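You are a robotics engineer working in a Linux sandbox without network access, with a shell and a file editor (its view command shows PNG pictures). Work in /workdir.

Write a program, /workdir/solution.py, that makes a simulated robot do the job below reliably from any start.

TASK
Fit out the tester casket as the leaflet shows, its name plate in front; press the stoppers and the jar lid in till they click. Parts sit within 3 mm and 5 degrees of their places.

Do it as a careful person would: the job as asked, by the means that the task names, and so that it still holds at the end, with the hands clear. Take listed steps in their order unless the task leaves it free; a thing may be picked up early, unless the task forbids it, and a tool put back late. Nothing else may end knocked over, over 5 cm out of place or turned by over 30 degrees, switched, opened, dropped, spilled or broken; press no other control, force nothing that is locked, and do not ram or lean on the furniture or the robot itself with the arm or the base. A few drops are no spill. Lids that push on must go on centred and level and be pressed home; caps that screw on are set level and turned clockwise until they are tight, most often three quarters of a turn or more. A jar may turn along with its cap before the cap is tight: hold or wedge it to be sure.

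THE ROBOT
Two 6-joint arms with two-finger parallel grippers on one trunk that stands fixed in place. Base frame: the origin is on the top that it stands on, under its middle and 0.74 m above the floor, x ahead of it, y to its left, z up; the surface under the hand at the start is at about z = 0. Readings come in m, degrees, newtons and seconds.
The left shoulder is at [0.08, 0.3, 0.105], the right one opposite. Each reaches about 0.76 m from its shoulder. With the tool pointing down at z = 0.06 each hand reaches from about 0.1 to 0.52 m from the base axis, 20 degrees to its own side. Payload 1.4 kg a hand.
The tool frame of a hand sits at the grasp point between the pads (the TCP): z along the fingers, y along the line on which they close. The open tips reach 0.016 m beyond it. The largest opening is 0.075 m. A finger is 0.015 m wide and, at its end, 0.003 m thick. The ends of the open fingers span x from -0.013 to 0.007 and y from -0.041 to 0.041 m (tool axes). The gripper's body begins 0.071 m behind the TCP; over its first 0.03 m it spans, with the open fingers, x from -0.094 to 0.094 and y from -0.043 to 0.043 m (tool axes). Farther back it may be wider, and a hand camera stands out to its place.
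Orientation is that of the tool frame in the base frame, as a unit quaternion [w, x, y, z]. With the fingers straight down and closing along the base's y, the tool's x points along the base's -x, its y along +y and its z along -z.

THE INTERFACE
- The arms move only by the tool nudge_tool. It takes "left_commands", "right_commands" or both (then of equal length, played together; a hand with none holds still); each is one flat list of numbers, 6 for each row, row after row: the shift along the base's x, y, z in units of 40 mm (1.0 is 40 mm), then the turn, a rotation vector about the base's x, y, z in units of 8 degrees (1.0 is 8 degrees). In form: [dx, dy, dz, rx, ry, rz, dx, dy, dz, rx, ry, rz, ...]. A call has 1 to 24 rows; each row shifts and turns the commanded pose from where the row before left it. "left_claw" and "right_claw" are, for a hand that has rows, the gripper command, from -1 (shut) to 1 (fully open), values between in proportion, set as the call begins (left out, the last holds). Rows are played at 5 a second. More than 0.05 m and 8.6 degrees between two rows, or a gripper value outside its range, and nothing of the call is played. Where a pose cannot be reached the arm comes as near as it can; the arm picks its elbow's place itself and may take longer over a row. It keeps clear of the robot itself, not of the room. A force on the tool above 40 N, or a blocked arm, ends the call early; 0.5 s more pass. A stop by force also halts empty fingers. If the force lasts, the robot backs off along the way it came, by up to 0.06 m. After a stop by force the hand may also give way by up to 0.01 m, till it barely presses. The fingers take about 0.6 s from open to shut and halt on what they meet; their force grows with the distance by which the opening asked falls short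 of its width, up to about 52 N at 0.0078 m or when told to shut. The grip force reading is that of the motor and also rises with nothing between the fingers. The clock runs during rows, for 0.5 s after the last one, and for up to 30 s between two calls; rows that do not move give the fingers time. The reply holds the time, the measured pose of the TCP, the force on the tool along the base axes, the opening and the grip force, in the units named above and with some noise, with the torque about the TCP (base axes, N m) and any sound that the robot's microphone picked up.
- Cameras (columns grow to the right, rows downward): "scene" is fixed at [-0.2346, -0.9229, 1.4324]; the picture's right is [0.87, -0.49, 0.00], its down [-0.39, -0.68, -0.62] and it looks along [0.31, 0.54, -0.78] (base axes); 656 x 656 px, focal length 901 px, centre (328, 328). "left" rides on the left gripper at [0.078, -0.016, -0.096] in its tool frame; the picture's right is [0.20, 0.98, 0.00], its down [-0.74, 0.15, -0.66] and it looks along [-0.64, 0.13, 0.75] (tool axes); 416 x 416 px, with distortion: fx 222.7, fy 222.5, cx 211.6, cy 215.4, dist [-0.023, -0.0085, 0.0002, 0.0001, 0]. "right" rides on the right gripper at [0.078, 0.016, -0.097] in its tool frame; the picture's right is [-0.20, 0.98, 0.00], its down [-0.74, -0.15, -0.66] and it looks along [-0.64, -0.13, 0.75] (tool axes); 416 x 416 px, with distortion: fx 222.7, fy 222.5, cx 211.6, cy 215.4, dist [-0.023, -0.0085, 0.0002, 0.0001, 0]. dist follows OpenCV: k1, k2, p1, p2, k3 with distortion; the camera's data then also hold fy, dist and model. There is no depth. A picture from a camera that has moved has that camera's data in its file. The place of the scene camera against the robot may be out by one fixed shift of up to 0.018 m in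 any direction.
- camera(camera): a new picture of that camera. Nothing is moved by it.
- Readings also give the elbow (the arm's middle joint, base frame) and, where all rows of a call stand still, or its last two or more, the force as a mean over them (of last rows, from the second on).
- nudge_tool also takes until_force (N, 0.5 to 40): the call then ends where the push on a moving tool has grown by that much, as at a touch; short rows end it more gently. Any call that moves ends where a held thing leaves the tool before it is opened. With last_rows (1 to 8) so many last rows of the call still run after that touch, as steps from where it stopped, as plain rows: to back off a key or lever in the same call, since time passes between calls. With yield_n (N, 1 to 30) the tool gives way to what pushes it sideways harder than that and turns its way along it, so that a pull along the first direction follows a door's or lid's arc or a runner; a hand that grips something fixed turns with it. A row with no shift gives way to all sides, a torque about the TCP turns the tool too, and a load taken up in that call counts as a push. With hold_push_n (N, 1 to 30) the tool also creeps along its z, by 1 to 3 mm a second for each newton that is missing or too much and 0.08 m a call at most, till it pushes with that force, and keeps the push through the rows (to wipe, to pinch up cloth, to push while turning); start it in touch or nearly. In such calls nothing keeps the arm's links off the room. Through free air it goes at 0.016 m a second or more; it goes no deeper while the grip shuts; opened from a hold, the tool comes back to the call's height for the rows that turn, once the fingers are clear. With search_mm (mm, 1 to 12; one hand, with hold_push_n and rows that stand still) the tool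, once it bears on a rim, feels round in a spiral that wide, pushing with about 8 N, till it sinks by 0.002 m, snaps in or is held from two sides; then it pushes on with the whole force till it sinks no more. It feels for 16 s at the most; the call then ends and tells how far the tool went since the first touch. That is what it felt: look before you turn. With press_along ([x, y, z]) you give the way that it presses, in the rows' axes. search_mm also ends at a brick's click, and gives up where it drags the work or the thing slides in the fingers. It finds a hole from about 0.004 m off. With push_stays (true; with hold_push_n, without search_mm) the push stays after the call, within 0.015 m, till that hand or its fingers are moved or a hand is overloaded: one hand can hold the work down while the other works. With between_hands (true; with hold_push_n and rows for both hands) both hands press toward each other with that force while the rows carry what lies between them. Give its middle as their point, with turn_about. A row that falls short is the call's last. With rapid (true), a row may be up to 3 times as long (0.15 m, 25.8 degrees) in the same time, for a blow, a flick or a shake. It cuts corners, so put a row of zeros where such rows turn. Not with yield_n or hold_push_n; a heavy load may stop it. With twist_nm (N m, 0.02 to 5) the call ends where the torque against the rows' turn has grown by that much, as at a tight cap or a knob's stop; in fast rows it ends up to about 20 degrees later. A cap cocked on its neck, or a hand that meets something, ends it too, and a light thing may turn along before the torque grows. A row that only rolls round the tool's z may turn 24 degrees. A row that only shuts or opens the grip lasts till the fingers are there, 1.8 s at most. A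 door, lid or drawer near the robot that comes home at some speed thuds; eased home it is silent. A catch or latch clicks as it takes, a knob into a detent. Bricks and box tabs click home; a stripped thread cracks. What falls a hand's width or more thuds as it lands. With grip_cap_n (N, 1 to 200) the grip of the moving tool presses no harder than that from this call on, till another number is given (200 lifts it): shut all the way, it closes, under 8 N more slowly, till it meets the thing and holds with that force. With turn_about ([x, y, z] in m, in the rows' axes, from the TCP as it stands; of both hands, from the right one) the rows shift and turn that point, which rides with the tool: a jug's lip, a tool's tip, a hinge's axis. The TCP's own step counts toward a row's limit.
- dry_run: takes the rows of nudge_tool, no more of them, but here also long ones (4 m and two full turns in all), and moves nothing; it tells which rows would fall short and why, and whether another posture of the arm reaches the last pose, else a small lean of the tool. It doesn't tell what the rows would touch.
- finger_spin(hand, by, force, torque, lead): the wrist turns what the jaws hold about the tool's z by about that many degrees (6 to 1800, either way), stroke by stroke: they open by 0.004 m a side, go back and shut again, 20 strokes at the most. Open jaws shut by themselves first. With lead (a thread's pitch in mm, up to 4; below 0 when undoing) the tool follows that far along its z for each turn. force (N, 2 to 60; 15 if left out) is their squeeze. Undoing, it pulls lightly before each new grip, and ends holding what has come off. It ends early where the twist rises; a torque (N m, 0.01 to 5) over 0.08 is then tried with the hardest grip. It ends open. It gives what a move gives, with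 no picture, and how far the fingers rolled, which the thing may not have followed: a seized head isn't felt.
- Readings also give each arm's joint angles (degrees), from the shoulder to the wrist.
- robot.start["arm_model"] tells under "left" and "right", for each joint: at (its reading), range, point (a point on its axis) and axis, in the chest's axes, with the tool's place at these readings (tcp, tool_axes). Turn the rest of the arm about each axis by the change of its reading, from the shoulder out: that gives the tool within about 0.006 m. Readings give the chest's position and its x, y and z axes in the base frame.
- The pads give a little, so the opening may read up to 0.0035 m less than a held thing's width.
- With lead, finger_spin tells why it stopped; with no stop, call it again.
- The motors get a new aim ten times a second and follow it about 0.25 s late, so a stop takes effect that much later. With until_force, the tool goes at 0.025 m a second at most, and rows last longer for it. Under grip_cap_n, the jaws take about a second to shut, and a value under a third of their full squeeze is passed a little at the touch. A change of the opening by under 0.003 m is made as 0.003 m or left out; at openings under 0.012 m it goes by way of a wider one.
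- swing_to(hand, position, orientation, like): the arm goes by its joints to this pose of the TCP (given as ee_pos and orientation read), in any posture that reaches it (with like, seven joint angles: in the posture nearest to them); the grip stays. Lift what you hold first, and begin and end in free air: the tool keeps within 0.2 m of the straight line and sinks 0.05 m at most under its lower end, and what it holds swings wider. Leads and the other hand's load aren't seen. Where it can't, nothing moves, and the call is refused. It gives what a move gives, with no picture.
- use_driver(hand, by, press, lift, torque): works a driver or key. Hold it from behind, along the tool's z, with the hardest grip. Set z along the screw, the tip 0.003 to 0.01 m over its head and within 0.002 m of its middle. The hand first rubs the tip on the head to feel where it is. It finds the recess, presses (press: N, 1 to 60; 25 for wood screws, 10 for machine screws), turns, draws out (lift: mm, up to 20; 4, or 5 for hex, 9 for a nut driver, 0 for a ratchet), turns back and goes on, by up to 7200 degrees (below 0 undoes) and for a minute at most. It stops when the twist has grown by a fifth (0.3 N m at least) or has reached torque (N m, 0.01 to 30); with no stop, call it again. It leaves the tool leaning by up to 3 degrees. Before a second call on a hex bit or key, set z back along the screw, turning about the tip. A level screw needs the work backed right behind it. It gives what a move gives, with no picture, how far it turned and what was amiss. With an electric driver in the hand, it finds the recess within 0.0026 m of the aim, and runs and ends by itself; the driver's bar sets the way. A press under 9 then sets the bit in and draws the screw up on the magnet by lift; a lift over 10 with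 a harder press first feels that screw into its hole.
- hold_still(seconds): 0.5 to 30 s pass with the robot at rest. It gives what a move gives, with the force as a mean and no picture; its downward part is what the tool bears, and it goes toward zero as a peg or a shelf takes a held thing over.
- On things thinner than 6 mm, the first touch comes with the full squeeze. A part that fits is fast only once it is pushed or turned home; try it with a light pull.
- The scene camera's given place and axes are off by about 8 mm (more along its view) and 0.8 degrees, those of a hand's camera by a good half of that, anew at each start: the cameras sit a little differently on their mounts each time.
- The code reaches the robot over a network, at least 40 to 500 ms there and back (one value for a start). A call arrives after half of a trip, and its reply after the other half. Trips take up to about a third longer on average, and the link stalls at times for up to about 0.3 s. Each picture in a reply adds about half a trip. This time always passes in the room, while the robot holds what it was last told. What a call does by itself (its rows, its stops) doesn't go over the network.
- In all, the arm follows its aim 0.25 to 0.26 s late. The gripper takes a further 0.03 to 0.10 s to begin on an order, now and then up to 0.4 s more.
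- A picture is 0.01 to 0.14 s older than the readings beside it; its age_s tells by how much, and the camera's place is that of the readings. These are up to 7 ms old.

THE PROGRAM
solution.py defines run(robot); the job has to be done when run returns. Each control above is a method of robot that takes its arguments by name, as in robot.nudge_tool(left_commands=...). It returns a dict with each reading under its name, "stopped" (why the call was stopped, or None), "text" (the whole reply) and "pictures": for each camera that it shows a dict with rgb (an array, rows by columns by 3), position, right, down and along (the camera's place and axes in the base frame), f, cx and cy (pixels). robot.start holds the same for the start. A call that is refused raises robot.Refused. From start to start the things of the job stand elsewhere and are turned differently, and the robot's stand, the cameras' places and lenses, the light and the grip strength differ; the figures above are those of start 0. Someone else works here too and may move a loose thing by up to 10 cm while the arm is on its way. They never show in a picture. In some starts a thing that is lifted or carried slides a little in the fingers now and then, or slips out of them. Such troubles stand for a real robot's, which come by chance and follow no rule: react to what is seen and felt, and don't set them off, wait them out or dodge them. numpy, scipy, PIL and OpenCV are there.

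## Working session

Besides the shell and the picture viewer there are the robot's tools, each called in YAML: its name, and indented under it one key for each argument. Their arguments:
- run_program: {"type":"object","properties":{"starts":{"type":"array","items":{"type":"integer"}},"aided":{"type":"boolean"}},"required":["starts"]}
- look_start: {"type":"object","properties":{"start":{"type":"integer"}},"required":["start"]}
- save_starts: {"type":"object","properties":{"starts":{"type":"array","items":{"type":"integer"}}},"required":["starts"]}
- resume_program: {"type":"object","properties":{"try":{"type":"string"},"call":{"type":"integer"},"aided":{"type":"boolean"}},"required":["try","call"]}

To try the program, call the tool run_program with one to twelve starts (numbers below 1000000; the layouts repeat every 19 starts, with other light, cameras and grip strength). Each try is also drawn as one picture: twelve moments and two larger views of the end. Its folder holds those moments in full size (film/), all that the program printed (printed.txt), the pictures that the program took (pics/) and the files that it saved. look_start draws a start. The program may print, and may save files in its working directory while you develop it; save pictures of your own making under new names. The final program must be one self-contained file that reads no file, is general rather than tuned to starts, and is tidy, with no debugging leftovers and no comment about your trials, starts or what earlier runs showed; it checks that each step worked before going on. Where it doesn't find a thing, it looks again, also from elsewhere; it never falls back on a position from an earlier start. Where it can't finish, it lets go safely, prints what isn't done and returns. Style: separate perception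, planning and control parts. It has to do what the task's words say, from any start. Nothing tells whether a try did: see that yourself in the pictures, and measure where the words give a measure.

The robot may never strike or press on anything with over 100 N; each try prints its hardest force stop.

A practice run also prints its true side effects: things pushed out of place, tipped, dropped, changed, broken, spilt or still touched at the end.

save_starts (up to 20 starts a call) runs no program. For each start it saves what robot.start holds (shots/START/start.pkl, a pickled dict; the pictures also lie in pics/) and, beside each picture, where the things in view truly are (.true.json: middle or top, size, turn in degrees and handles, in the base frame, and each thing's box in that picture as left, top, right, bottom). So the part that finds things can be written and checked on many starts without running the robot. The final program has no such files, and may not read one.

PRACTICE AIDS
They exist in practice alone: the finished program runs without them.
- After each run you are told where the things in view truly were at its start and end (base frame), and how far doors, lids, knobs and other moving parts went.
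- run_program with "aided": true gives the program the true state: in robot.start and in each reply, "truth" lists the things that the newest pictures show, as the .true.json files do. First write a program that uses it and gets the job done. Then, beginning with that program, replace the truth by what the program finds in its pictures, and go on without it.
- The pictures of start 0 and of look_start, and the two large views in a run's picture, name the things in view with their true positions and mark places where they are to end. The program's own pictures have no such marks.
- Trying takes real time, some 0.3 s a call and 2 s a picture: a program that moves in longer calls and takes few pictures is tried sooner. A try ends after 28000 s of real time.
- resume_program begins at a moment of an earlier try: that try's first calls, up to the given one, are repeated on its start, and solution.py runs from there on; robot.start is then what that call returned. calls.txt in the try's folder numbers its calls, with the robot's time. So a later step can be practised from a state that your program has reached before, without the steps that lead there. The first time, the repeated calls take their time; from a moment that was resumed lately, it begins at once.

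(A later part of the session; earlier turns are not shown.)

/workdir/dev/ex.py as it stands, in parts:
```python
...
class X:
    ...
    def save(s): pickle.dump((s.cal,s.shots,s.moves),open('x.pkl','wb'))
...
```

```bash
cd /workdir && ls && wc -l src/*.py
```

```text
__pycache__
bench
build.py
core.py
dev
mont.py
pics
runs
shots
solution.py
src
start0
v
   199 src/a_base.py
   212 src/b_shapes.py
   192 src/c_vision.py
   123 src/d_calib.py
   166 src/e_bench.py
   275 src/f_find.py
   118 src/f_lost.py
   137 src/g_plan.py
   283 src/h_grasp.py
   151 src/m_arm.py
   316 src/n_rig.py
   276 src/p_hand.py
   228 src/q_job.py
  2676 total
```

```bash
cd /workdir && cat build.py && cat dev/resume.py && cat dev/devrun.py
```

```text
import glob,sys
txt='\n\n'.join(open(f).read().rstrip()+'\n' for f in sorted(glob.glob('/workdir/src/*.py')))
open('/workdir/core.py','w').write(txt)
if 'final' in sys.argv:
    import re
    out=''.join(l for l in txt.splitlines(True) if not l.rstrip().endswith('# DEV'))
    out=re.sub(r'\n{4,}','\n\n\n',out)
else:
    # development build: the same code plus logging and recording
    out=txt+'\n\nimport sys;sys.path.insert(0,"/workdir/dev")\nimport devrun\nrun=devrun.wrap(globals(),%r)\n'%(sys.argv[1:],)
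open('/workdir/solution.py','w').write(out)
job._persist(job.fit_out,20);job.rig.park();print('Done')
import numpy as np,time,traceback,pickle,sys,types,io,rec
def fmt(x):
    if isinstance(x,(float,np.floating)): return '%.2f'%x
    if isinstance(x,(np.ndarray,list)):
        x=np.asarray(x,float);return '['+' '.join(('%.3f' if np.abs(x).max()<.8 and x.size<4 else '%.1f')%v for v in x.ravel())+']'
    return str(x)
class P(pickle.Pickler):
    def persistent_id(s,o): return s.ids.get(id(o))
class U(pickle.Unpickler):
    def persistent_load(s,k): return s.objs[k]
    def find_class(s,m,n): return s.G[n] if n in s.G and isinstance(s.G[n],type) else super().find_class(m,n)
def shared(G,r):
    d={k:v for k,v in G.items() if type(v).__name__=='Shape' or (isinstance(v,np.ndarray) and v.shape==(4,4))};d['robot']=r
    d.update({k:v for k,v in G.items() if isinstance(v,type) and v.__module__==G['__name__']})
    return d
def dump(G,r,job,name):
    with open(name,'wb') as f:
        p=P(f);p.ids={id(v):k for k,v in shared(G,r).items()};p.dump((job,r.n))
def restore(G,r,path):
    u=U(open('/workdir/runs/'+path,'rb'));u.G=G;u.objs=shared(G,r);job,n=u.load()
    key=lambda s:(str(s),s.place.round(4).tobytes());S={key(s):s for s in G['STEPS']}
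    job.put_in={S[key(s)]:p for s,p in job.put_in.items()};job.clicked={S[key(s)] for s in job.clicked};return job,n
def wrap(G,args):
    real=G['run']
    def run(robot):
        r=rec.Rec(robot);log=open('log.txt','w');t0=time.process_time();last=[]
        def note(*a):
            if a[0]=='STEP':
                dump(G,r,a[-1],'state%04d.pkl'%r.n);a=a[:-1]
            s='%d %s'%(r.n,' '.join(map(fmt,a)))
            if a[0]=='STEP': s+=' (t %.0f cpu %.0f)'%(r.time,time.process_time()-t0)
            if a[0] in('grip','in','measure','FOUND') and r.truth and r.start.get('truth'):
                nm=a[1].split(' in ')[0];m=[t for t in r.truth if t['name'].endswith(nm)]
                if len(m)==1 or nm=='stopper': s+=' |T '+';'.join('%s %d %d'%(fmt(t['centre']),t['yaw'],t['tilt']) for t in m if len(m)==1 or t['centre'][2]>.03)
            log.write(s+'\n');log.flush()
            if a[0] in('LOST','TROUBLE','FOUND','DROP'): last.append(s)
        G['note']=note
        if 'drop' in args:
            import drops;drops.install(G,r,note)
        try:
            if args and args[0].endswith('.pkl'):
                job,r.n=restore(G,r,args[0]);exec(open('/workdir/dev/resume.py').read(),G,dict(job=job,args=args[1:],r=r))
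            else: real(r)
        except Exception as e:
            log.write(traceback.format_exc());print('EXC',r.n,repr(e)[:300],[f.name+':%d'%f.lineno for f in traceback.extract_tb(e.__traceback__)][2:])
        for s in last[:3]: print(s[:110])
        print('calls',r.n,'t %.0f cpu %.0f'%(r.time,time.process_time()-t0));log.close()
    return run
```

```bash
cd /workdir && tail -3 solution.py && cat src/q_job.py
```

```text
import sys;sys.path.insert(0,"/workdir/dev")
import devrun
run=devrun.wrap(globals(),['032_start158/state1086.pkl'])
# ======================================================================================
# Control: the job
# ======================================================================================


class Job:
    """Goes through the leaflet, and picks up again after a mishap."""

    HEADROOM = 20 * MM

    def __init__(self, robot):
        self.rig = Rig(robot)
        self.bench, self.planner = self.rig.bench, self.rig.planner
        self.lookout = Lookout(self.rig)
        self.hands = Hands(self.rig, self.lookout)
        self.put_in, self.clicked = {}, set()

    def _next_move(self, things, goal, rise, eager):
        """A carry for the first of the things that has one. If none has, things may not be where they are believed to be."""
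        for thing in things:
            with contextlib.suppress(Stuck):
                return self.planner.plan(thing, goal, rise, eager)
        for thing in things:
            self.lookout.review(thing)
        raise Stuck(f"no way to carry the {things[0].name}" if things else "a part was not found")

    def _take_for(self, things, goal, rise=RISE):
        """Get one of the things in hand in a grasp that suits the goal, by way of the table if need be."""
        stops = 0
        for _ in range(10):
            self.lookout.search(things if all(thing.pose is None for thing in things) else [])
            move = self._next_move([thing for thing in things if thing.pose is not None], goal, rise, eager=stops > 0)
            note("plan", move.thing.name, move.side, move.cost, move.stance is None, "tilt", move.grasp.tilt, move.grasp.cost, move.thing.pose[:2, 3], move.end[:2, 3])  # DEV
            if self.hands.take(move):
                self.hands.lift(self.planner.lift_of(move.thing))
                if move.stance is None or goal is None:
                    return move
                self.hands.set_down(move)
                things, stops = [move.thing] + [thing for thing in things if thing is not move.thing], stops + 1
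        raise Trouble(f"the {things[0].name} was not picked up")

    def place_casket(self):
        """Stand the casket between the arms with its name plate to the robot."""
        note("STEP", "casket", self)  # DEV
        casket = self.bench.casket
        spot, in_the_way = self.planner.casket_spot()
        for thing in in_the_way:
            self.hands.set_down(self._take_for([thing], None))
        self.hands.set_down(self._take_for([casket], spot))
        self.lookout.face_plate([view for _ in self.lookout.both_sides() for view in self.lookout.calibrate(4)])
        miss = to_twist(invert(spot) @ casket.pose)
        note("casket", miss / np.repeat([MM, DEG], 3))  # DEV
        if np.linalg.norm(miss[:2]) > 0.03 or abs(miss[5]) > 4 * DEG:
            raise Trouble("the casket did not come to stand right")
        self.planner.reserved.clear()

    def _goal(self, step):
        goal = self.bench.goal(step)
        if goal is None:
            raise Trouble(f"the {step.host} is not in")
        return goal

    def _look_over(self, step, height, twin):
        """Carry the held part over its place, drawn back so as not to hide a host, and measure casket, host and grip."""
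        rig, hold, host = self.rig, self.rig.hold, self.bench.fitted(step.host)
        for _ in range(3):
            over = upwards(height) @ self._goal(step) @ twin @ hold.grip
            tools = [over @ at(0, 0, -back) for back in (45, 25) if host]
            tool = next((tool for tool in tools if rig.can_pass([tool], rig.arm.opening, hold.thing)), over)
            self.hands.carry(tool @ invert(hold.grip))
            view = rig.look()
            self.lookout.measure_grip(view)
            if not self.lookout.measure(view, self.bench.casket, 3, 1.5):
                self.lookout.find_again(self.bench.casket)
            elif host and not self.lookout.measure(view, host, 1.0, 1) and self.lookout.unseen([host]):
                raise Stuck(f"the {host.name} is not in its cell")
            else:
                pose = self._goal(step) @ twin
                if hold.bumped and not rig.can_pass([pose @ hold.grip], rig.arm.opening, hold.thing):
                    raise Stuck(f"the {hold.thing.name} sits askew in the hand")
                if host:
                    self.hands.carry(upwards(height) @ pose)
                return pose
        raise Trouble("the casket was not seen")

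    def _bring_in(self, step, height, twin):
        """Work the held part into its opening, with a new look after each miss; gives how far it stands proud."""
        for left in reversed(range(4)):
            try:
                pose = self._look_over(step, height, twin)
                if step.host:
                    with self._listening(step):
                        return max(step.mouth - self.hands.plug(pose, step.mouth, step.beside), 0.0)
                self.hands.seat(pose) if step.part in CELLS else Slotting(self.rig, pose).run()
                return 0.0
            except Trouble as trouble:
                note("TROUBLE", trouble)  # DEV
                holding = self.hands.still_holding()
                if not holding and np.linalg.norm((self.rig.held_pose - self._goal(step))[:2, 3]) < 10 * MM:
                    return step.mouth - 2.5 * MM if step.host else 0.0
                if isinstance(trouble, Stuck) or not (holding and left):
                    raise
                self.hands.back_off()

    @contextlib.contextmanager
    def _listening(self, step):
        """Take note if the step's part clicks home meanwhile."""
        arm, before = self.rig.arm, len(self.rig.arm.sounds)
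        try:
            yield
        finally:
            if arm.clicked(before):
                self.clicked.add(step)

    def _count_in(self, step, part, proud=0.0):
        part.pose, part.fallen = upwards(proud) @ self._goal(step), False
        part.stance = upwards(step.place[2, 3] + (FLOOR + proud if step.host else 0))
        part.place, self.put_in[step] = invert(self.bench.casket.pose) @ part.pose, part

    def _leave_in(self, step, proud):
        """Let go of the held part, which may stand proud of its place, and see that it is there."""
        part = self.rig.hold.thing
        self.hands.let_go()
        self._count_in(step, part, proud)
        if self.lookout.unseen([part]):
            self.lookout.find_again(part)
            raise Trouble(f"the {step} is not where it was put")
        note("in", str(step), to_twist(invert(self._goal(step)) @ part.pose)[:3] / MM)  # DEV

    def _press_home(self, step):
        """Take the part from above and press it in. One that stays on the rim counts as loose again."""
        part = self.put_in[step]
        move = self.planner.regrip(part)
        note("regrip", move.side, move.cost, move.grasp.tilt)  # DEV
        if not self.hands.take(move):
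            raise Trouble(f"the {step} was not taken hold of")
        with self._listening(step):
            proud = self.hands.press(upwards(self._goal(step)[2, 3] - part.pose[2, 3]) @ part.pose @ move.twins[0])
        if step not in self.clicked:
            part.place = part.place if proud < step.mouth - Hands.SUNK else None
            raise Trouble(f"the {step} did not click home")
        self._leave_in(step, 0.0)

    def fit(self, step):
        note("STEP", step, self)  # DEV
        for part in self.bench.loose(step.part):
            if part.pose is not None and distance(part.pose, self._goal(step)) < Bench.IN_PLACE and tilt_of(part.pose) < 6:
                self._count_in(step, part, step.catch * (step not in self.clicked))
        if step not in self.put_in:
            self.clicked.discard(step)
            height = step.mouth + self.HEADROOM
            move = self._take_for(self.bench.loose(step.part), upwards(step.catch) @ self._goal(step), height - step.catch)
            self._leave_in(step, self._bring_in(step, height, move.twins[1]))
        if step.host and step not in self.clicked:
            self._press_home(step)

    def open_steps(self):
        """The steps that are not done, or have come undone."""
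        self.put_in = {step: part for step, part in self.put_in.items() if part.place is not None}
        return [step for step in STEPS if step not in self.put_in or (step.host and step not in self.clicked)]

    def inspect(self):
        """Check the parts that stand out of the casket uncovered, and find those that have gone from there."""
        covered = {step.host for step in self.put_in}
        parts = [part for step, part in self.put_in.items()
                 if part.place is not None and (step.host or step.part in CELLS) and part.name not in covered]
        if parts:
            self.lookout.look_at(self.bench.casket.pose[:2, 3], Lookout.NEAR)
            for part in self.lookout.unseen(parts):
                self.lookout.find_again(part)

    def fit_out(self):
        """Take the open steps in their order, and look at the result."""
        while self.open_steps():
            self.fit(self.open_steps()[0])
        note("STEP", "last look", self)  # DEV
        self.inspect()
        if self.open_steps():
            raise Trouble(f"the {self.open_steps()[0]} has come out")

    def _empty_hand(self):
        """Get the hand empty and clear, and learn where what it held has got to."""
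        hold = self.rig.hold
        if hold is None:
            self.hands.back_off()
        elif hold.thing.place is not None:
            self.hands.let_go()
        elif self.hands.still_holding():
            self.hands.back_off()
            self.hands.set_down(self.planner.put_away(hold.move))
        else:
            hold.thing.pose = self.rig.held_pose
            self.hands.let_go()
            self.lookout.find_again(hold.thing)

    def _persist(self, action, attempts):
        for attempt in range(attempts):
            try:
                if attempt:
                    self._empty_hand()
                    self.inspect()
                return action()
            except Trouble as trouble:
                note("TROUBLE", trouble)  # DEV
                if attempt == attempts - 1:
                    raise

    def carry_on(self):
        stages = [("finding the parts", self.lookout.get_bearings, 3), ("name plate to the front", self.place_casket, 5),
                  ("the last look", self.fit_out, 20)]
        try:
            while stages:
                self._persist(*stages[0][1:])
                del stages[0]
            print("Done: the casket is fitted out, and the stoppers and the lid have clicked.")
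        except Trouble as trouble:
            undone = [name for name, *_ in stages[:-1]] + ([str(step) for step in self.open_steps()] or [stages[-1][0]])
            print(f"Stopped: {trouble}. Not done: {', '.join(undone)}.")
        for action in (self._empty_hand, self._empty_hand, self.hands.let_go):
            with contextlib.suppress(Trouble):
                if self.rig.hold:
                    action()
        with contextlib.suppress(Trouble):
            self.rig.park()


def run(robot):
    Job(robot).carry_on()
```

```bash
cd /workdir && cat src/n_rig.py
```

```text
# ======================================================================================
# Control: both arms, and looking about
# ======================================================================================


@dataclass
class Hold:
    """A thing in the hand. A grip is the tool's pose in the thing's frame."""

    move: Move
    closed_on: np.ndarray  # the grip as the fingers closed
    grip: np.ndarray  # the grip as last seen
    bumped: bool = False  # whether the thing has run into something, which may swing it between the pads

    @property
    def thing(self):
        return self.move.thing


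class Rig:
    """The two arms and what is known. One arm works at a time; the other waits at its side."""

    PARKING = {side: shift(0.2, 0.46 * sign, 0.14) @ turn("z", 50 * sign) @ FINGERS_DOWN for side, sign in SIDES.items()}

    def __init__(self, robot):
        reply = robot.hold_still(seconds=0.5)
        tools = {side: read_tool(reply, side) for side in SIDES}
        linkages = {side: Linkage(base) for side, base in ARM_BASES.items()}
        mounts = {side: invert(tools[side]) @ View(robot.camera(camera=side)["pictures"][side]).pose for side in SIDES}
        self.calibration = Calibration(linkages, mounts, {side: linkages[side].inverse(tools[side]) for side in SIDES})
        self.arms = {side: Arm(robot, side, self.calibration, reply) for side in SIDES}
        self.arm, self.hold = self.arms["left"], None
        self.bench = Bench()
        self.planner = Planner(self.calibration, self.bench)

    @property
    def reach(self):
        return self.planner.reaches[self.arm.side]

    @property
    def load(self):
        return Load.of(self.hold.thing, self.hold.grip) if self.hold else NO_LOAD

    @property
    def held_pose(self):
        return self.arm.tool @ invert(self.hold.grip)

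    def obstacles(self, wary=False):
        return self.planner.obstacles(self.arm.side, self.hold and self.hold.thing, wary)

    def travel(self, angles):
        """Go to a posture by a clear way; while a thing is missing, high over the table if that can be done."""
        try:
            way = self.reach.route(self.arm.angles, angles, self.arm.opening, self.obstacles(bool(self.bench.missing)), self.load)
        except Stuck:
            way = self.reach.route(self.arm.angles, angles, self.arm.opening, self.obstacles(), self.load)
        self.arm.swing(way, pace=0.6 if self.hold else 1.0)

    def hover(self, tool):
        """Travel to a pose from which fine moves are to start."""
        self.travel(self.reach.angles(tool))
        self.arm.pin()

    def can_pass(self, tools, opening, leaving_out):
        things = self.planner.obstacles(self.arm.side, leaving_out)
        return np.isfinite(self.reach.risk(np.array([tools]), opening, things, least=-MM)[0])

    def park(self):
        self.travel(self.reach.angles(self.PARKING[self.arm.side]))

    def use(self, side):
        if side != self.arm.side:
            self.park()
            self.arm = self.arms[side]

    def look(self):
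        view = self.arm.look()
        if self.hold:
            self.hold.thing.pose = self.held_pose
        return view


class Lookout:
    """Moves the cameras to find and measure things, and calibrates the arms on the casket."""

    SURVEY = np.array([(0.3, 0.05), (0.5, 0.08), (0.35, 0.3), (0.55, 0.3), (0.45, 0.5), (0.2, 0.5), (0.22, 0.2), (0.1, 0.08)])
    AROUND = np.array([(0, 0), (0.07, 0.07), (-0.07, 0.07), (-0.07, -0.07), (0.07, -0.07)])
    NEAR, FAR = (0.18, 0.21), (0.28, 0.34)

    def __init__(self, rig):
        self.rig, self.bench, self.calibration = rig, rig.bench, rig.calibration
        self.landmark, self.random = None, np.random.default_rng(0)

    def look_at(self, spot, distances, unlike=(), scatter=0.0):
        """A view of a spot on the table: steep, or from a posture unlike the given ones. None if there is none."""
        rig, target = self.rig, np.r_[spot, 0.025]
        opening = rig.arm.opening if rig.hold else Arm.WIDEST
        angles, eyes = rig.reach.vantages(target, distances, opening, rig.obstacles(wary=True), rig.load)
        costs = (np.arccos(unit(eyes - target)[:, 2]) / DEG - 100 * np.linalg.norm(eyes - target, axis=1)
                 + 0.05 * np.abs(angles - rig.arm.angles).max(1) + scatter * self.random.normal(size=len(eyes)))
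        if len(unlike):
            costs = -np.linalg.norm((angles[:, None] - unlike) * [1, 1, 1, 1, 1.5, 0.6], axis=-1).min(1)
        for index in np.argsort(costs)[:3]:
            with contextlib.suppress(Stuck):
                rig.travel(angles[index])
                if not rig.hold:
                    rig.arm.grip(opening)
                view = rig.look()
                if view.table_colour is None:
                    view.table_colour = table_colour([view])
                return view
        return None

    def look_closely(self, spot, unlike=(), scatter=0.0):
        return self.look_at(spot, self.NEAR, unlike, scatter) or self.look_at(spot, self.FAR, unlike, scatter)

    def survey(self, scatter=0.0):
        """Views of the working arm's half of the table."""
        spots = self.SURVEY * [1, SIDES[self.rig.arm.side]] + 0.003 * scatter * self.random.normal(size=self.SURVEY.shape)
        views = self._look_round(spots, self.FAR, scatter)
        self.rig.arm.table_colour = table_colour(views)
        return views

    def both_sides(self):
        """Work with each arm in turn, the one that is out first."""
        for side in sorted(SIDES, key=lambda side: side != self.rig.arm.side):
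            self.rig.use(side)
            yield side

    def refresh(self, views):
        """Bring earlier views up to what is now known of the arms and the light."""
        for view in views:
            view.pose, view.table_colour = self.calibration.camera(view.posture), self.rig.arms[view.posture.side].table_colour
        return views

    def _sight_fingers(self, view):
        bare, edges = copy.copy(view), both_fingers(FINGER_EDGES, self.rig.arm.opening)
        bare.clear = np.ones_like(view.clear)
        fit = locate(bare, lambda _: edges, self.rig.arm.tool, self.calibration.uncertainty(view.posture, None))
        fit = refine(bare, lambda _: edges, fit.pose, spread(3, 3, 3, 2, 2, 2))
        note("fingers", fit.support)  # DEV
        if fit.support > 0.7:
            self.calibration.observe(view.posture, None, invert(view.pose) @ fit.pose, fit.information)
            view.pose = self.calibration.camera(view.posture)

    def _take_bearing(self, view, before):
        """Calibrate on the casket in the view. Where it is not as it was, it becomes a new landmark."""
        calibration, posture, fit = self.calibration, view.posture, NO_FIT
        contents = [part for part in self.bench.parts if part.place is not None]
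        others = [thing for thing in self.bench.besides(self.bench.casket) if thing.place is None] + self.bench.stands
        if self.landmark is not None:
            expected = calibration.place(self.landmark)
            model = casket_model(view, facing_like(expected, before), contents, others)
            fit = free_fit(view, model, expected, calibration.uncertainty(posture, self.landmark))
        if fit.support < 0.8 or fit.count < 120:
            fit = max(fit, spot_casket(view, before, contents, others), key=lambda fit: fit.support * (fit.count >= 120))
        note("sight", posture.side, fit.support, fit.count)  # DEV
        if fit.support < 0.72 or fit.count < 120:
            return False
        seen = invert(view.pose) @ fit.pose
        note("surprise", calibration.surprise(posture, self.landmark, seen, fit.information)) if self.landmark is not None else 0  # DEV
        if self.landmark is None or calibration.surprise(posture, self.landmark, seen, fit.information) > 7:
            self.landmark = calibration.add_landmark(fit.pose)
        calibration.observe(posture, self.landmark, seen, fit.information)
        self.bench.move_casket(facing_like(calibration.place(self.landmark), before))
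        return True

    def find_casket(self):
        """Look for the casket with the working arm, first round where it was."""
        before = self.bench.casket.pose
        spots = np.vstack([([0.38, 0] if before is None else before[:2, 3]) + self.AROUND,
                           self.SURVEY * [1, SIDES[self.rig.arm.side]]])
        self.bench.move_casket(None)
        for spot in spots:
            view = self.look_at(spot, self.FAR)
            if view and self._take_bearing(view, before):
                return
        self.bench.move_casket(before)
        raise Trouble("the casket was not found")

    def calibrate(self, count=6):
        """Look at the casket from postures that are as unlike as may be; gives the views of it where it now is."""
        self.find_casket()
        views, postures = [], []
        while len(views) < count and len(postures) < 3 * count:
            spot, landmark = self.bench.casket.pose[:2, 3], self.landmark
            view = self.look_closely(spot, np.array(postures))
            if view is None:
                break
            if len(postures) % 3 == 0:
                self._sight_fingers(view)
            postures.append(view.posture.angles)
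            if self._take_bearing(view, self.bench.casket.pose):
                views.append(view)
            else:
                self.find_casket()
            if self.landmark is not landmark:
                views.clear()
        return views

    def face_plate(self, views):
        """Turn the casket's frame so that the name plate is on its -y side, looking further if the views leave doubt."""
        casket, postures = self.bench.casket, []
        for _ in range(8):
            evidence = plate_evidence(self.refresh(views), casket, self.bench.known)
            if abs(evidence) > 0.5:
                return self.bench.move_casket(casket.pose @ turn("z", 180 * (evidence < 0)))
            views = views + list(filter(None, [self.look_at(casket.pose[:2, 3], self.FAR, np.array(postures))]))
            postures.append(self.rig.arm.angles)
        raise Trouble("the name plate was not seen")

    def get_bearings(self):
        """Calibrate both arms, and find all things."""
        views, close = [], {}
        for _ in self.both_sides():
            seen = self.calibrate()
            close.setdefault(self.landmark[0], []).extend(seen)
            views += self.survey()
        self.bench.find(self.refresh(views))
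        self.face_plate(close[self.landmark[0]])
        self.search(self.bench.missing, fallen=False)

    def _look_round(self, spots, distances, scatter=0.0):
        return list(filter(None, [self.look_at(spot, distances, scatter=scatter) for spot in spots]))

    def _look_near(self, spot, count, scatter):
        """Close views round a spot, by the hand on its side if the working one is free."""
        if abs(spot[1]) > 0.08 and not self.rig.hold:
            self.rig.use("left" if spot[1] > 0 else "right")
        return self._look_round(spot + 0.3 * self.AROUND[:count], self.NEAR, scatter)

    def _find(self, views, toppled=False):
        """Look in the views for what is missing, and go closer where its colour gives a lead."""
        for spot in self.bench.find(views, toppled):
            if self.bench.missing:
                self.bench.find(self._look_near(spot, 3, scatter=6), toppled)

    def _find_fallen(self, thing, views, middle, reach):
        """Look in the views for a part that may lie anyhow, and go closer to make sure of it."""
        others = self.bench.known + self.bench.stands
        for score, guess in fallen_guesses(views, thing, others, middle, reach)[:2]:
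            if score < 0.3:
                break
            close = self._look_near(guess.middle[:2], 5, scatter=12)
            for score, guess in fallen_guesses(close, thing, others, guess.middle[:2], 0.03)[:1]:
                if score > 0.5:
                    thing.pose, thing.stance, thing.fallen = guess.pose, invert(shift(guess.middle * [1, 1, 0])) @ guess.pose, True
                    return

    def search(self, things, fallen=True):
        """Look all over the table for those of the things that are missing, from other places each time."""
        for _ in range(2):
            if any(thing.pose is None for thing in things):
                views = [view for _ in self.both_sides() for view in self.survey(scatter=10)]
                self._find(views)
                for thing in [thing for thing in things if thing.pose is None and fallen][:2]:
                    self._find_fallen(thing, views, np.array([0.3, 0]), 0.6)

    def find_again(self, thing):
        """Find a thing that is not where it was."""
        note("LOST", thing.name, thing.pose[:3, 3])  # DEV
        if thing is self.bench.casket:
            return self.find_casket()
        spot, thing.pose, thing.place = thing.middle[:2], None, None
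        views = self._look_round(spot + self.AROUND, self.FAR)
        self._find(views, toppled=True)
        if thing.pose is None:
            self._find_fallen(thing, views, spot, 0.2)
        self.search([thing])
        note("FOUND", thing.name, thing.pose is not None and thing.middle, thing.pose is not None and thing.pose[:3, 2], thing.fallen)  # DEV

    def review(self, thing):
        """Find a thing anew, and measure it and its neighbours on the table from close by."""
        self.find_again(thing)
        for view in self._look_near(thing.middle[:2], 2, scatter=6) if thing.pose is not None else ():
            for other in self.bench.known:
                if other.place is None and footprint_gap(thing, other) < 0.04:
                    self.measure(view, other, 4, 2)

    def _fit(self, view, thing, slack, twist):
        fit = measure(view, thing, self.bench.known + self.bench.stands, slack, twist)
        note("measure", thing.name, fit.support, fit.tint, fit.count, (fit.pose - thing.pose)[:3, 3] / MM, to_twist(invert(thing.pose) @ fit.pose)[3:] / DEG)  # DEV
        if fit.holds and thing is self.bench.casket:
            self.bench.move_casket(fit.pose)
        elif fit.holds:
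            thing.pose, thing.place = fit.pose, None if thing.place is None else invert(self.bench.casket.pose) @ fit.pose
        return fit

    def measure(self, view, thing, slack, twist):
        """Correct the thing's pose from the view, if it shows there."""
        return self._fit(view, thing, slack, twist).holds

    def unseen(self, parts):
        """Those of the parts that are not in the casket as believed; it looks from other places while there is doubt."""
        evidence, view = dict.fromkeys(parts, 0.0), self.rig.look()
        for looks in range(1, 5):
            if view and self.measure(view, self.bench.casket, 2, 1):
                for part in parts:
                    gain = presence(part, self._fit(view, part, 1.2, 2))
                    evidence[part] = gain if gain > 0.15 else evidence[part] + gain
            elif looks == 2:
                self.find_casket()
            parts = [part for part in parts if evidence[part] < 0.15]
            if not parts or looks == 4:
                break
            view = self.look_at(parts[looks % len(parts)].middle[:2], self.NEAR, scatter=4 * looks)
        return [part for part in parts if evidence[part] < -0.1]

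    def measure_grip(self, view):
        """Correct the grip from the view."""
        hold, tool = self.rig.hold, self.rig.arm.tool
        thing, pinch = hold.thing, hold.move.grasp.pinch
        thing.pose = tool @ invert(hold.closed_on)
        fit = measure_held(view, thing, self.bench.known, pinch, 6 if hold.bumped else 0.4)
        note("grip", thing.name, fit.support, fit.tint, fit.count, to_twist(invert(pinch) @ invert(fit.pose) @ thing.pose @ pinch) / np.repeat([MM, DEG], 3))  # DEV
        thing.pose, hold.grip = fit.pose, invert(fit.pose) @ tool
```

resume_program:
  try: "032_start158"
  call: 1086
  aided: true

```text
start 158: the program ran to its end; ended at 2766 s after 178 calls; force stops 0; side effects: none; picture: runs/033_start158/film.png
truly, at the start (base frame, m): tester casket middle [0.378, -0.096, 0.021], turned -80.0 degrees; long divider middle [0.473, -0.359, 0.022], turned -85.0 degrees; short divider middle [0.421, -0.311, 0.022], turned -85.0 degrees; short divider middle [0.43, -0.415, 0.022], turned -85.0 degrees; short divider middle [0.378, -0.368, 0.022], turned -85.0 degrees; red decanter middle [0.124, -0.072, 0.032], turned -159.0 degrees; green decanter middle [0.184, -0.133, 0.032], turned -103.0 degrees; blue decanter middle [0.406, 0.206, 0.032], turned -22.0 degrees; purple decanter middle [0.369, 0.114, 0.032], turned 161.0 degrees; yellow decanter middle [0.284, 0.076, 0.032], turned 154.0 degrees; white decanter middle [0.396, 0.271, 0.032], turned -74.0 degrees; oudh jar middle [0.487, 0.199, 0.028], turned 86.0 degrees; decanter stopper middle [0.18, -0.051, 0.009], turned -53.0 degrees; decanter stopper middle [0.345, -0.567, 0.009], turned -176.0 degrees; decanter stopper middle [0.239, -0.257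, 0.009], turned 73.0 degrees; decanter stopper middle [0.255, -0.525, 0.009], turned -159.0 degrees
truly, at the end (base frame, m): tester casket middle [0.215, 0.008, 0.021], turned -90.0 degrees; long divider middle [0.215, 0.009, 0.025], turned -90.0 degrees; short divider middle [0.214, 0.009, 0.025], turned 0.0 degrees; short divider middle [0.215, -0.033, 0.025], turned 0.0 degrees; short divider middle [0.214, 0.051, 0.025], turned 0.0 degrees; red decanter middle [0.234, 0.072, 0.042], turned 90.0 degrees; green decanter middle [0.235, 0.031, 0.042], turned 1.0 degrees; blue decanter middle [0.235, -0.012, 0.042], turned -89.0 degrees; purple decanter middle [0.193, 0.072, 0.042], turned -180.0 degrees; yellow decanter middle [0.193, 0.03, 0.042], turned -180.0 degrees; white decanter middle [0.193, -0.011, 0.042], turned 0.0 degrees; oudh jar middle [0.236, -0.053, 0.038], turned 19.0 degrees; copper funnel middle [0.194, -0.053, 0.038], turned -53.0 degrees; decanter stopper middle [0.193, 0.03, 0.079], turned 16.0 degrees; decanter stopper middle [0.235, 0.031, 0.079], turned 16.0 degrees; decanter stopper middle [0.235, -0.012, 0.079], turned -105.0 degrees
Done
1094 LOST stopper [0.243 -0.240 0.009]
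1101 FOUND stopper [0.236 -0.257 0.009] [-0.3 -1.0 0.0] False |T [0.193 0.030 0.079] 16 0;[0.235 0.030 0.079] 
1105 TROUBLE no way to carry the stopper
calls 1264 t 2766 cpu 26
```

```bash
cd /workdir && sed -n 1,60p runs/033_start158/log.txt | cut -c1-170 && python3 -c "
from PIL import Image
im=Image.open('runs/033_start158/film.png');print(im.size)
w,h=im.size
im.resize((w*1000//max(w,h),h*1000//max(w,h))).save('v/a.png')"
```

```text
1086 STEP stopper of the red decanter (t 0 cpu 0)
1086 plan stopper right 9.25 False tilt 75.00 3 [0.241 -0.238] [0.358 -0.153]
1090 measure stopper 0.80 0.91 70 [0.491 -0.732 -0.210] [-0.385 0.008 -0.000] |T [0.193 0.030 0.079] 16 0;[0.235 0.030 0.079] 16 1;[0.234 -0.012 0.079] -105 1
1094 measure stopper 0.86 0.85 57 [1.7 -1.1 0.1] [-0.322 0.040 -0.015] |T [0.193 0.030 0.079] 16 0;[0.235 0.030 0.079] 16 1;[0.234 -0.012 0.079] -105 1
1094 LOST stopper [0.243 -0.240 0.009]
1101 find stopper [0.236 -0.256] 72.55 0.66 0.86
1101 find stopper [0.250 -0.235] -129.52 0.39 0.86
1101 find stopper [0.260 -0.450] 88.32 0.30 0.00
1101 find stopper [0.261 -0.408] 88.32 0.30 0.00
1101 find stopper [0.262 -0.366] 88.32 0.30 0.00
1101 find stopper [0.263 -0.324] 88.32 0.30 0.00
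1101 find stopper [0.265 -0.282] 88.32 0.30 0.00
1101 find stopper [0.242 -0.252] 88.32 0.30 0.67
1101 find stopper [0.235 0.071] -89.53 0.30 0.00
1101 FOUND stopper [0.236 -0.257 0.009] [-0.3 -1.0 0.0] False |T [0.193 0.030 0.079] 16 0;[0.235 0.030 0.079] 16 1;[0.234 -0.012 0.079] -105 1
1105 measure stopper rack 0.93 0.50 92 [1.7 -1.3 -0.9] [-0.070 0.122 -0.233]
1105 measure stopper 0.81 0.90 70 [0.6 -0.9 -0.3] [1.1 -0.0 -0.0] |T [0.193 0.030 0.079] 16 0;[0.235 0.030 0.079] 16 1;[0.234 -0.012 0.079] -105 1
1105 measure stopper rack 1.00 0.50 70 [0.7 -1.3 0.4] [-0.056 -0.070 0.161]
1105 measure stopper 0.86 0.89 74 [0.2 -1.3 -0.0] [-0.060 0.039 0.001] |T [0.193 0.030 0.079] 16 0;[0.235 0.030 0.079] 16 1;[0.234 -0.012 0.079] -105 1
1105 TROUBLE no way to carry the stopper
1111 measure casket 0.95 0.50 176 [-0.5 1.0 -0.9] [-0.066 0.165 -0.058] |T [0.215 0.008 0.021] -90 0
1111 measure funnel 0.80 0.86 98 [-1.1 0.0 -0.2] [-0.136 0.697 0.003] |T [0.194 -0.053 0.038] -53 0
1111 measure jar 0.71 0.86 156 [0.585 0.676 0.501] [-0.011 0.046 0.000] |T [0.236 -0.053 0.038] 19 0
1111 measure red decanter 0.65 0.84 108 [-0.4 1.1 0.8] [0.1 -0.1 3.9] |T [0.234 0.072 0.042] 92 0
1111 measure stopper 0.79 0.87 33 [-1.1 -0.1 0.2] [0.348 0.026 -0.001] |T [0.193 0.030 0.079] 16 0;[0.235 0.030 0.079] 16 1;[0.234 -0.012 0.079] -105 1
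1111 measure stopper 0.88 0.50 33 [0.9 0.5 1.3] [-0.249 -0.044 0.001] |T [0.193 0.030 0.079] 16 0;[0.235 0.030 0.079] 16 1;[0.234 -0.012 0.079] -105 1
1111 measure stopper 0.69 0.72 42 [1.1 -1.2 0.4] [-0.046 0.028 0.003] |T [0.193 0.030 0.079] 16 0;[0.235 0.030 0.079] 16 1;[0.234 -0.012 0.079] -105 1
1111 measure stopper 0.78 0.89 41 [0.347 -0.369 0.612] [0.008 0.101 0.000] |T [0.193 0.030 0.079] 16 0;[0.235 0.030 0.079] 16 1;[0.234 -0.012 0.079] -105 1
1111 measure stopper 0.69 0.63 51 [-0.5 1.6 1.0] [0.082 -0.213 -0.001] |T [0.193 0.030 0.079] 16 0;[0.235 0.030 0.079] 16 1;[0.234 -0.012 0.079] -105 1
1113 measure casket 0.90 0.50 191 [0.120 -0.194 0.198] [-0.040 -0.072 0.060] |T [0.215 0.008 0.021] -90 0
1113 measure stopper 0.74 0.81 50 [-0.614 -0.765 -0.463] [0.234 0.175 -0.002] |T [0.193 0.030 0.079] 16 0;[0.235 0.030 0.079] 16 1;[0.234 -0.012 0.079] -105 1
1113 measure stopper 0.79 0.81 62 [0.2 -0.6 -0.8] [0.048 0.123 0.000] |T [0.193 0.030 0.079] 16 0;[0.235 0.030 0.079] 16 1;[0.234 -0.012 0.079] -105 1
1113 STEP stopper of the red decanter (t 2458 cpu 12)
1113 plan stopper right 8.21 False tilt 75.00 1 [0.242 -0.241] [0.373 -0.135]
1115 measure stopper 0.93 0.88 74 [-0.5 1.3 0.3] [-0.131 -0.042 0.001] |T [0.193 0.030 0.079] 16 0;[0.235 0.030 0.079] 16 1;[0.234 -0.012 0.079] -105 1
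1120 measure stopper 0.83 0.78 72 [1.6 0.1 0.1] [-1.3 0.1 -0.0] |T [0.193 0.030 0.079] 16 0;[0.235 0.030 0.079] 16 1;[0.234 -0.012 0.079] -105 1
1124 took stopper [0.1 -0.2 -0.3 -0.1 0.2 0.0]
1125 width 16.00
1129 grip stopper 0.69 0.49 36 [1.3 0.6 -0.3 0.0 -0.1 0.2] |T [0.193 0.030 0.079] 16 0;[0.235 0.030 0.079] 16 1;[0.234 -0.012 0.079] -105 1
1131 set down stopper [-3.0 -1.5 -1.3]
1134 plan stopper left 1.94 True tilt 45.00 0.00 [0.370 -0.136] [0.235 0.073]
1139 measure stopper 0.82 0.94 73 [-1.0 -2.9 0.0] [-1.7 -0.0 -0.0] |T [0.235 0.030 0.079] 16 1;[0.234 -0.012 0.079] -105 1
1143 measure stopper 0.77 0.74 56 [0.4 0.2 -1.4] [0.458 -0.013 0.002] |T [0.235 0.030 0.079] 16 1;[0.234 -0.012 0.079] -105 1;[0.193 0.072 0.079] 16 1
1148 took stopper [-0.3 -0.4 0.5 0.1 -0.1 0.0]
1149 width 16.00
1154 grip stopper 0.93 0.54 14 [1.4 -0.4 -0.0 0.0 -0.1 0.1] |T [0.193 0.030 0.079] 16 0;[0.235 0.030 0.079] 16 1;[0.234 -0.012 0.079] -105 1
1154 measure casket 0.85 0.50 261 [0.5 0.3 0.8] [-0.204 0.008 -0.356] |T [0.215 0.008 0.021] -90 0
1154 measure red decanter 0.79 0.78 80 [-1.3 -0.0 -0.9] [0.506 0.050 0.337] |T [0.234 0.072 0.042] 92 0
1161 sound 2 [-1.1 0.6 9.7] 1.85 [0.9 -0.7 4.2] 
1166 sound 2 [-0.7 0.3 8.3] 3.18 [-3.1 0.4 1.7] 
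1167 sound 5 [-0.7 -0.2 8.7] 2.83 [-1.0 -1.7 1.7] 
1168 sound 8 [-1.1 -1.0 9.1] 2.36 [2.1 -3.0 5.4] 
1169 sound 2 [0.5 0.3 6.6] 4.86 [0.6 -2.0 0.2] 
1170 entered [1.1 0.2 5.1] 4.86
1174 measure casket 0.80 0.50 186 [1.0 0.3 -0.5] [0.167 0.029 0.407] |T [0.215 0.008 0.021] -90 0
1174 measure stopper 0.82 0.82 33 [0.430 0.071 0.356] [-0.446 -0.001 0.000] |T [0.193 0.030 0.079] 16 0;[0.235 0.031 0.079] 16 1;[0.235 -0.012 0.079] -105 0
1174 in stopper of the red decanter [-0.0 0.5 7.0]
1174 regrip left 0.62 0.00
1177 measure stopper 0.67 0.74 60 [-0.6 -2.4 -0.2] [0.101 0.120 -0.002] |T [0.193 0.030 0.079] 16 0;[0.235 0.031 0.079] 16 1;[0.235 -0.012 0.079] -105 0;[0.234 0.072 0.08
1183 took stopper [0.1 0.1 -0.0 0.0 0.0 -0.0]
(1280, 1000)
```

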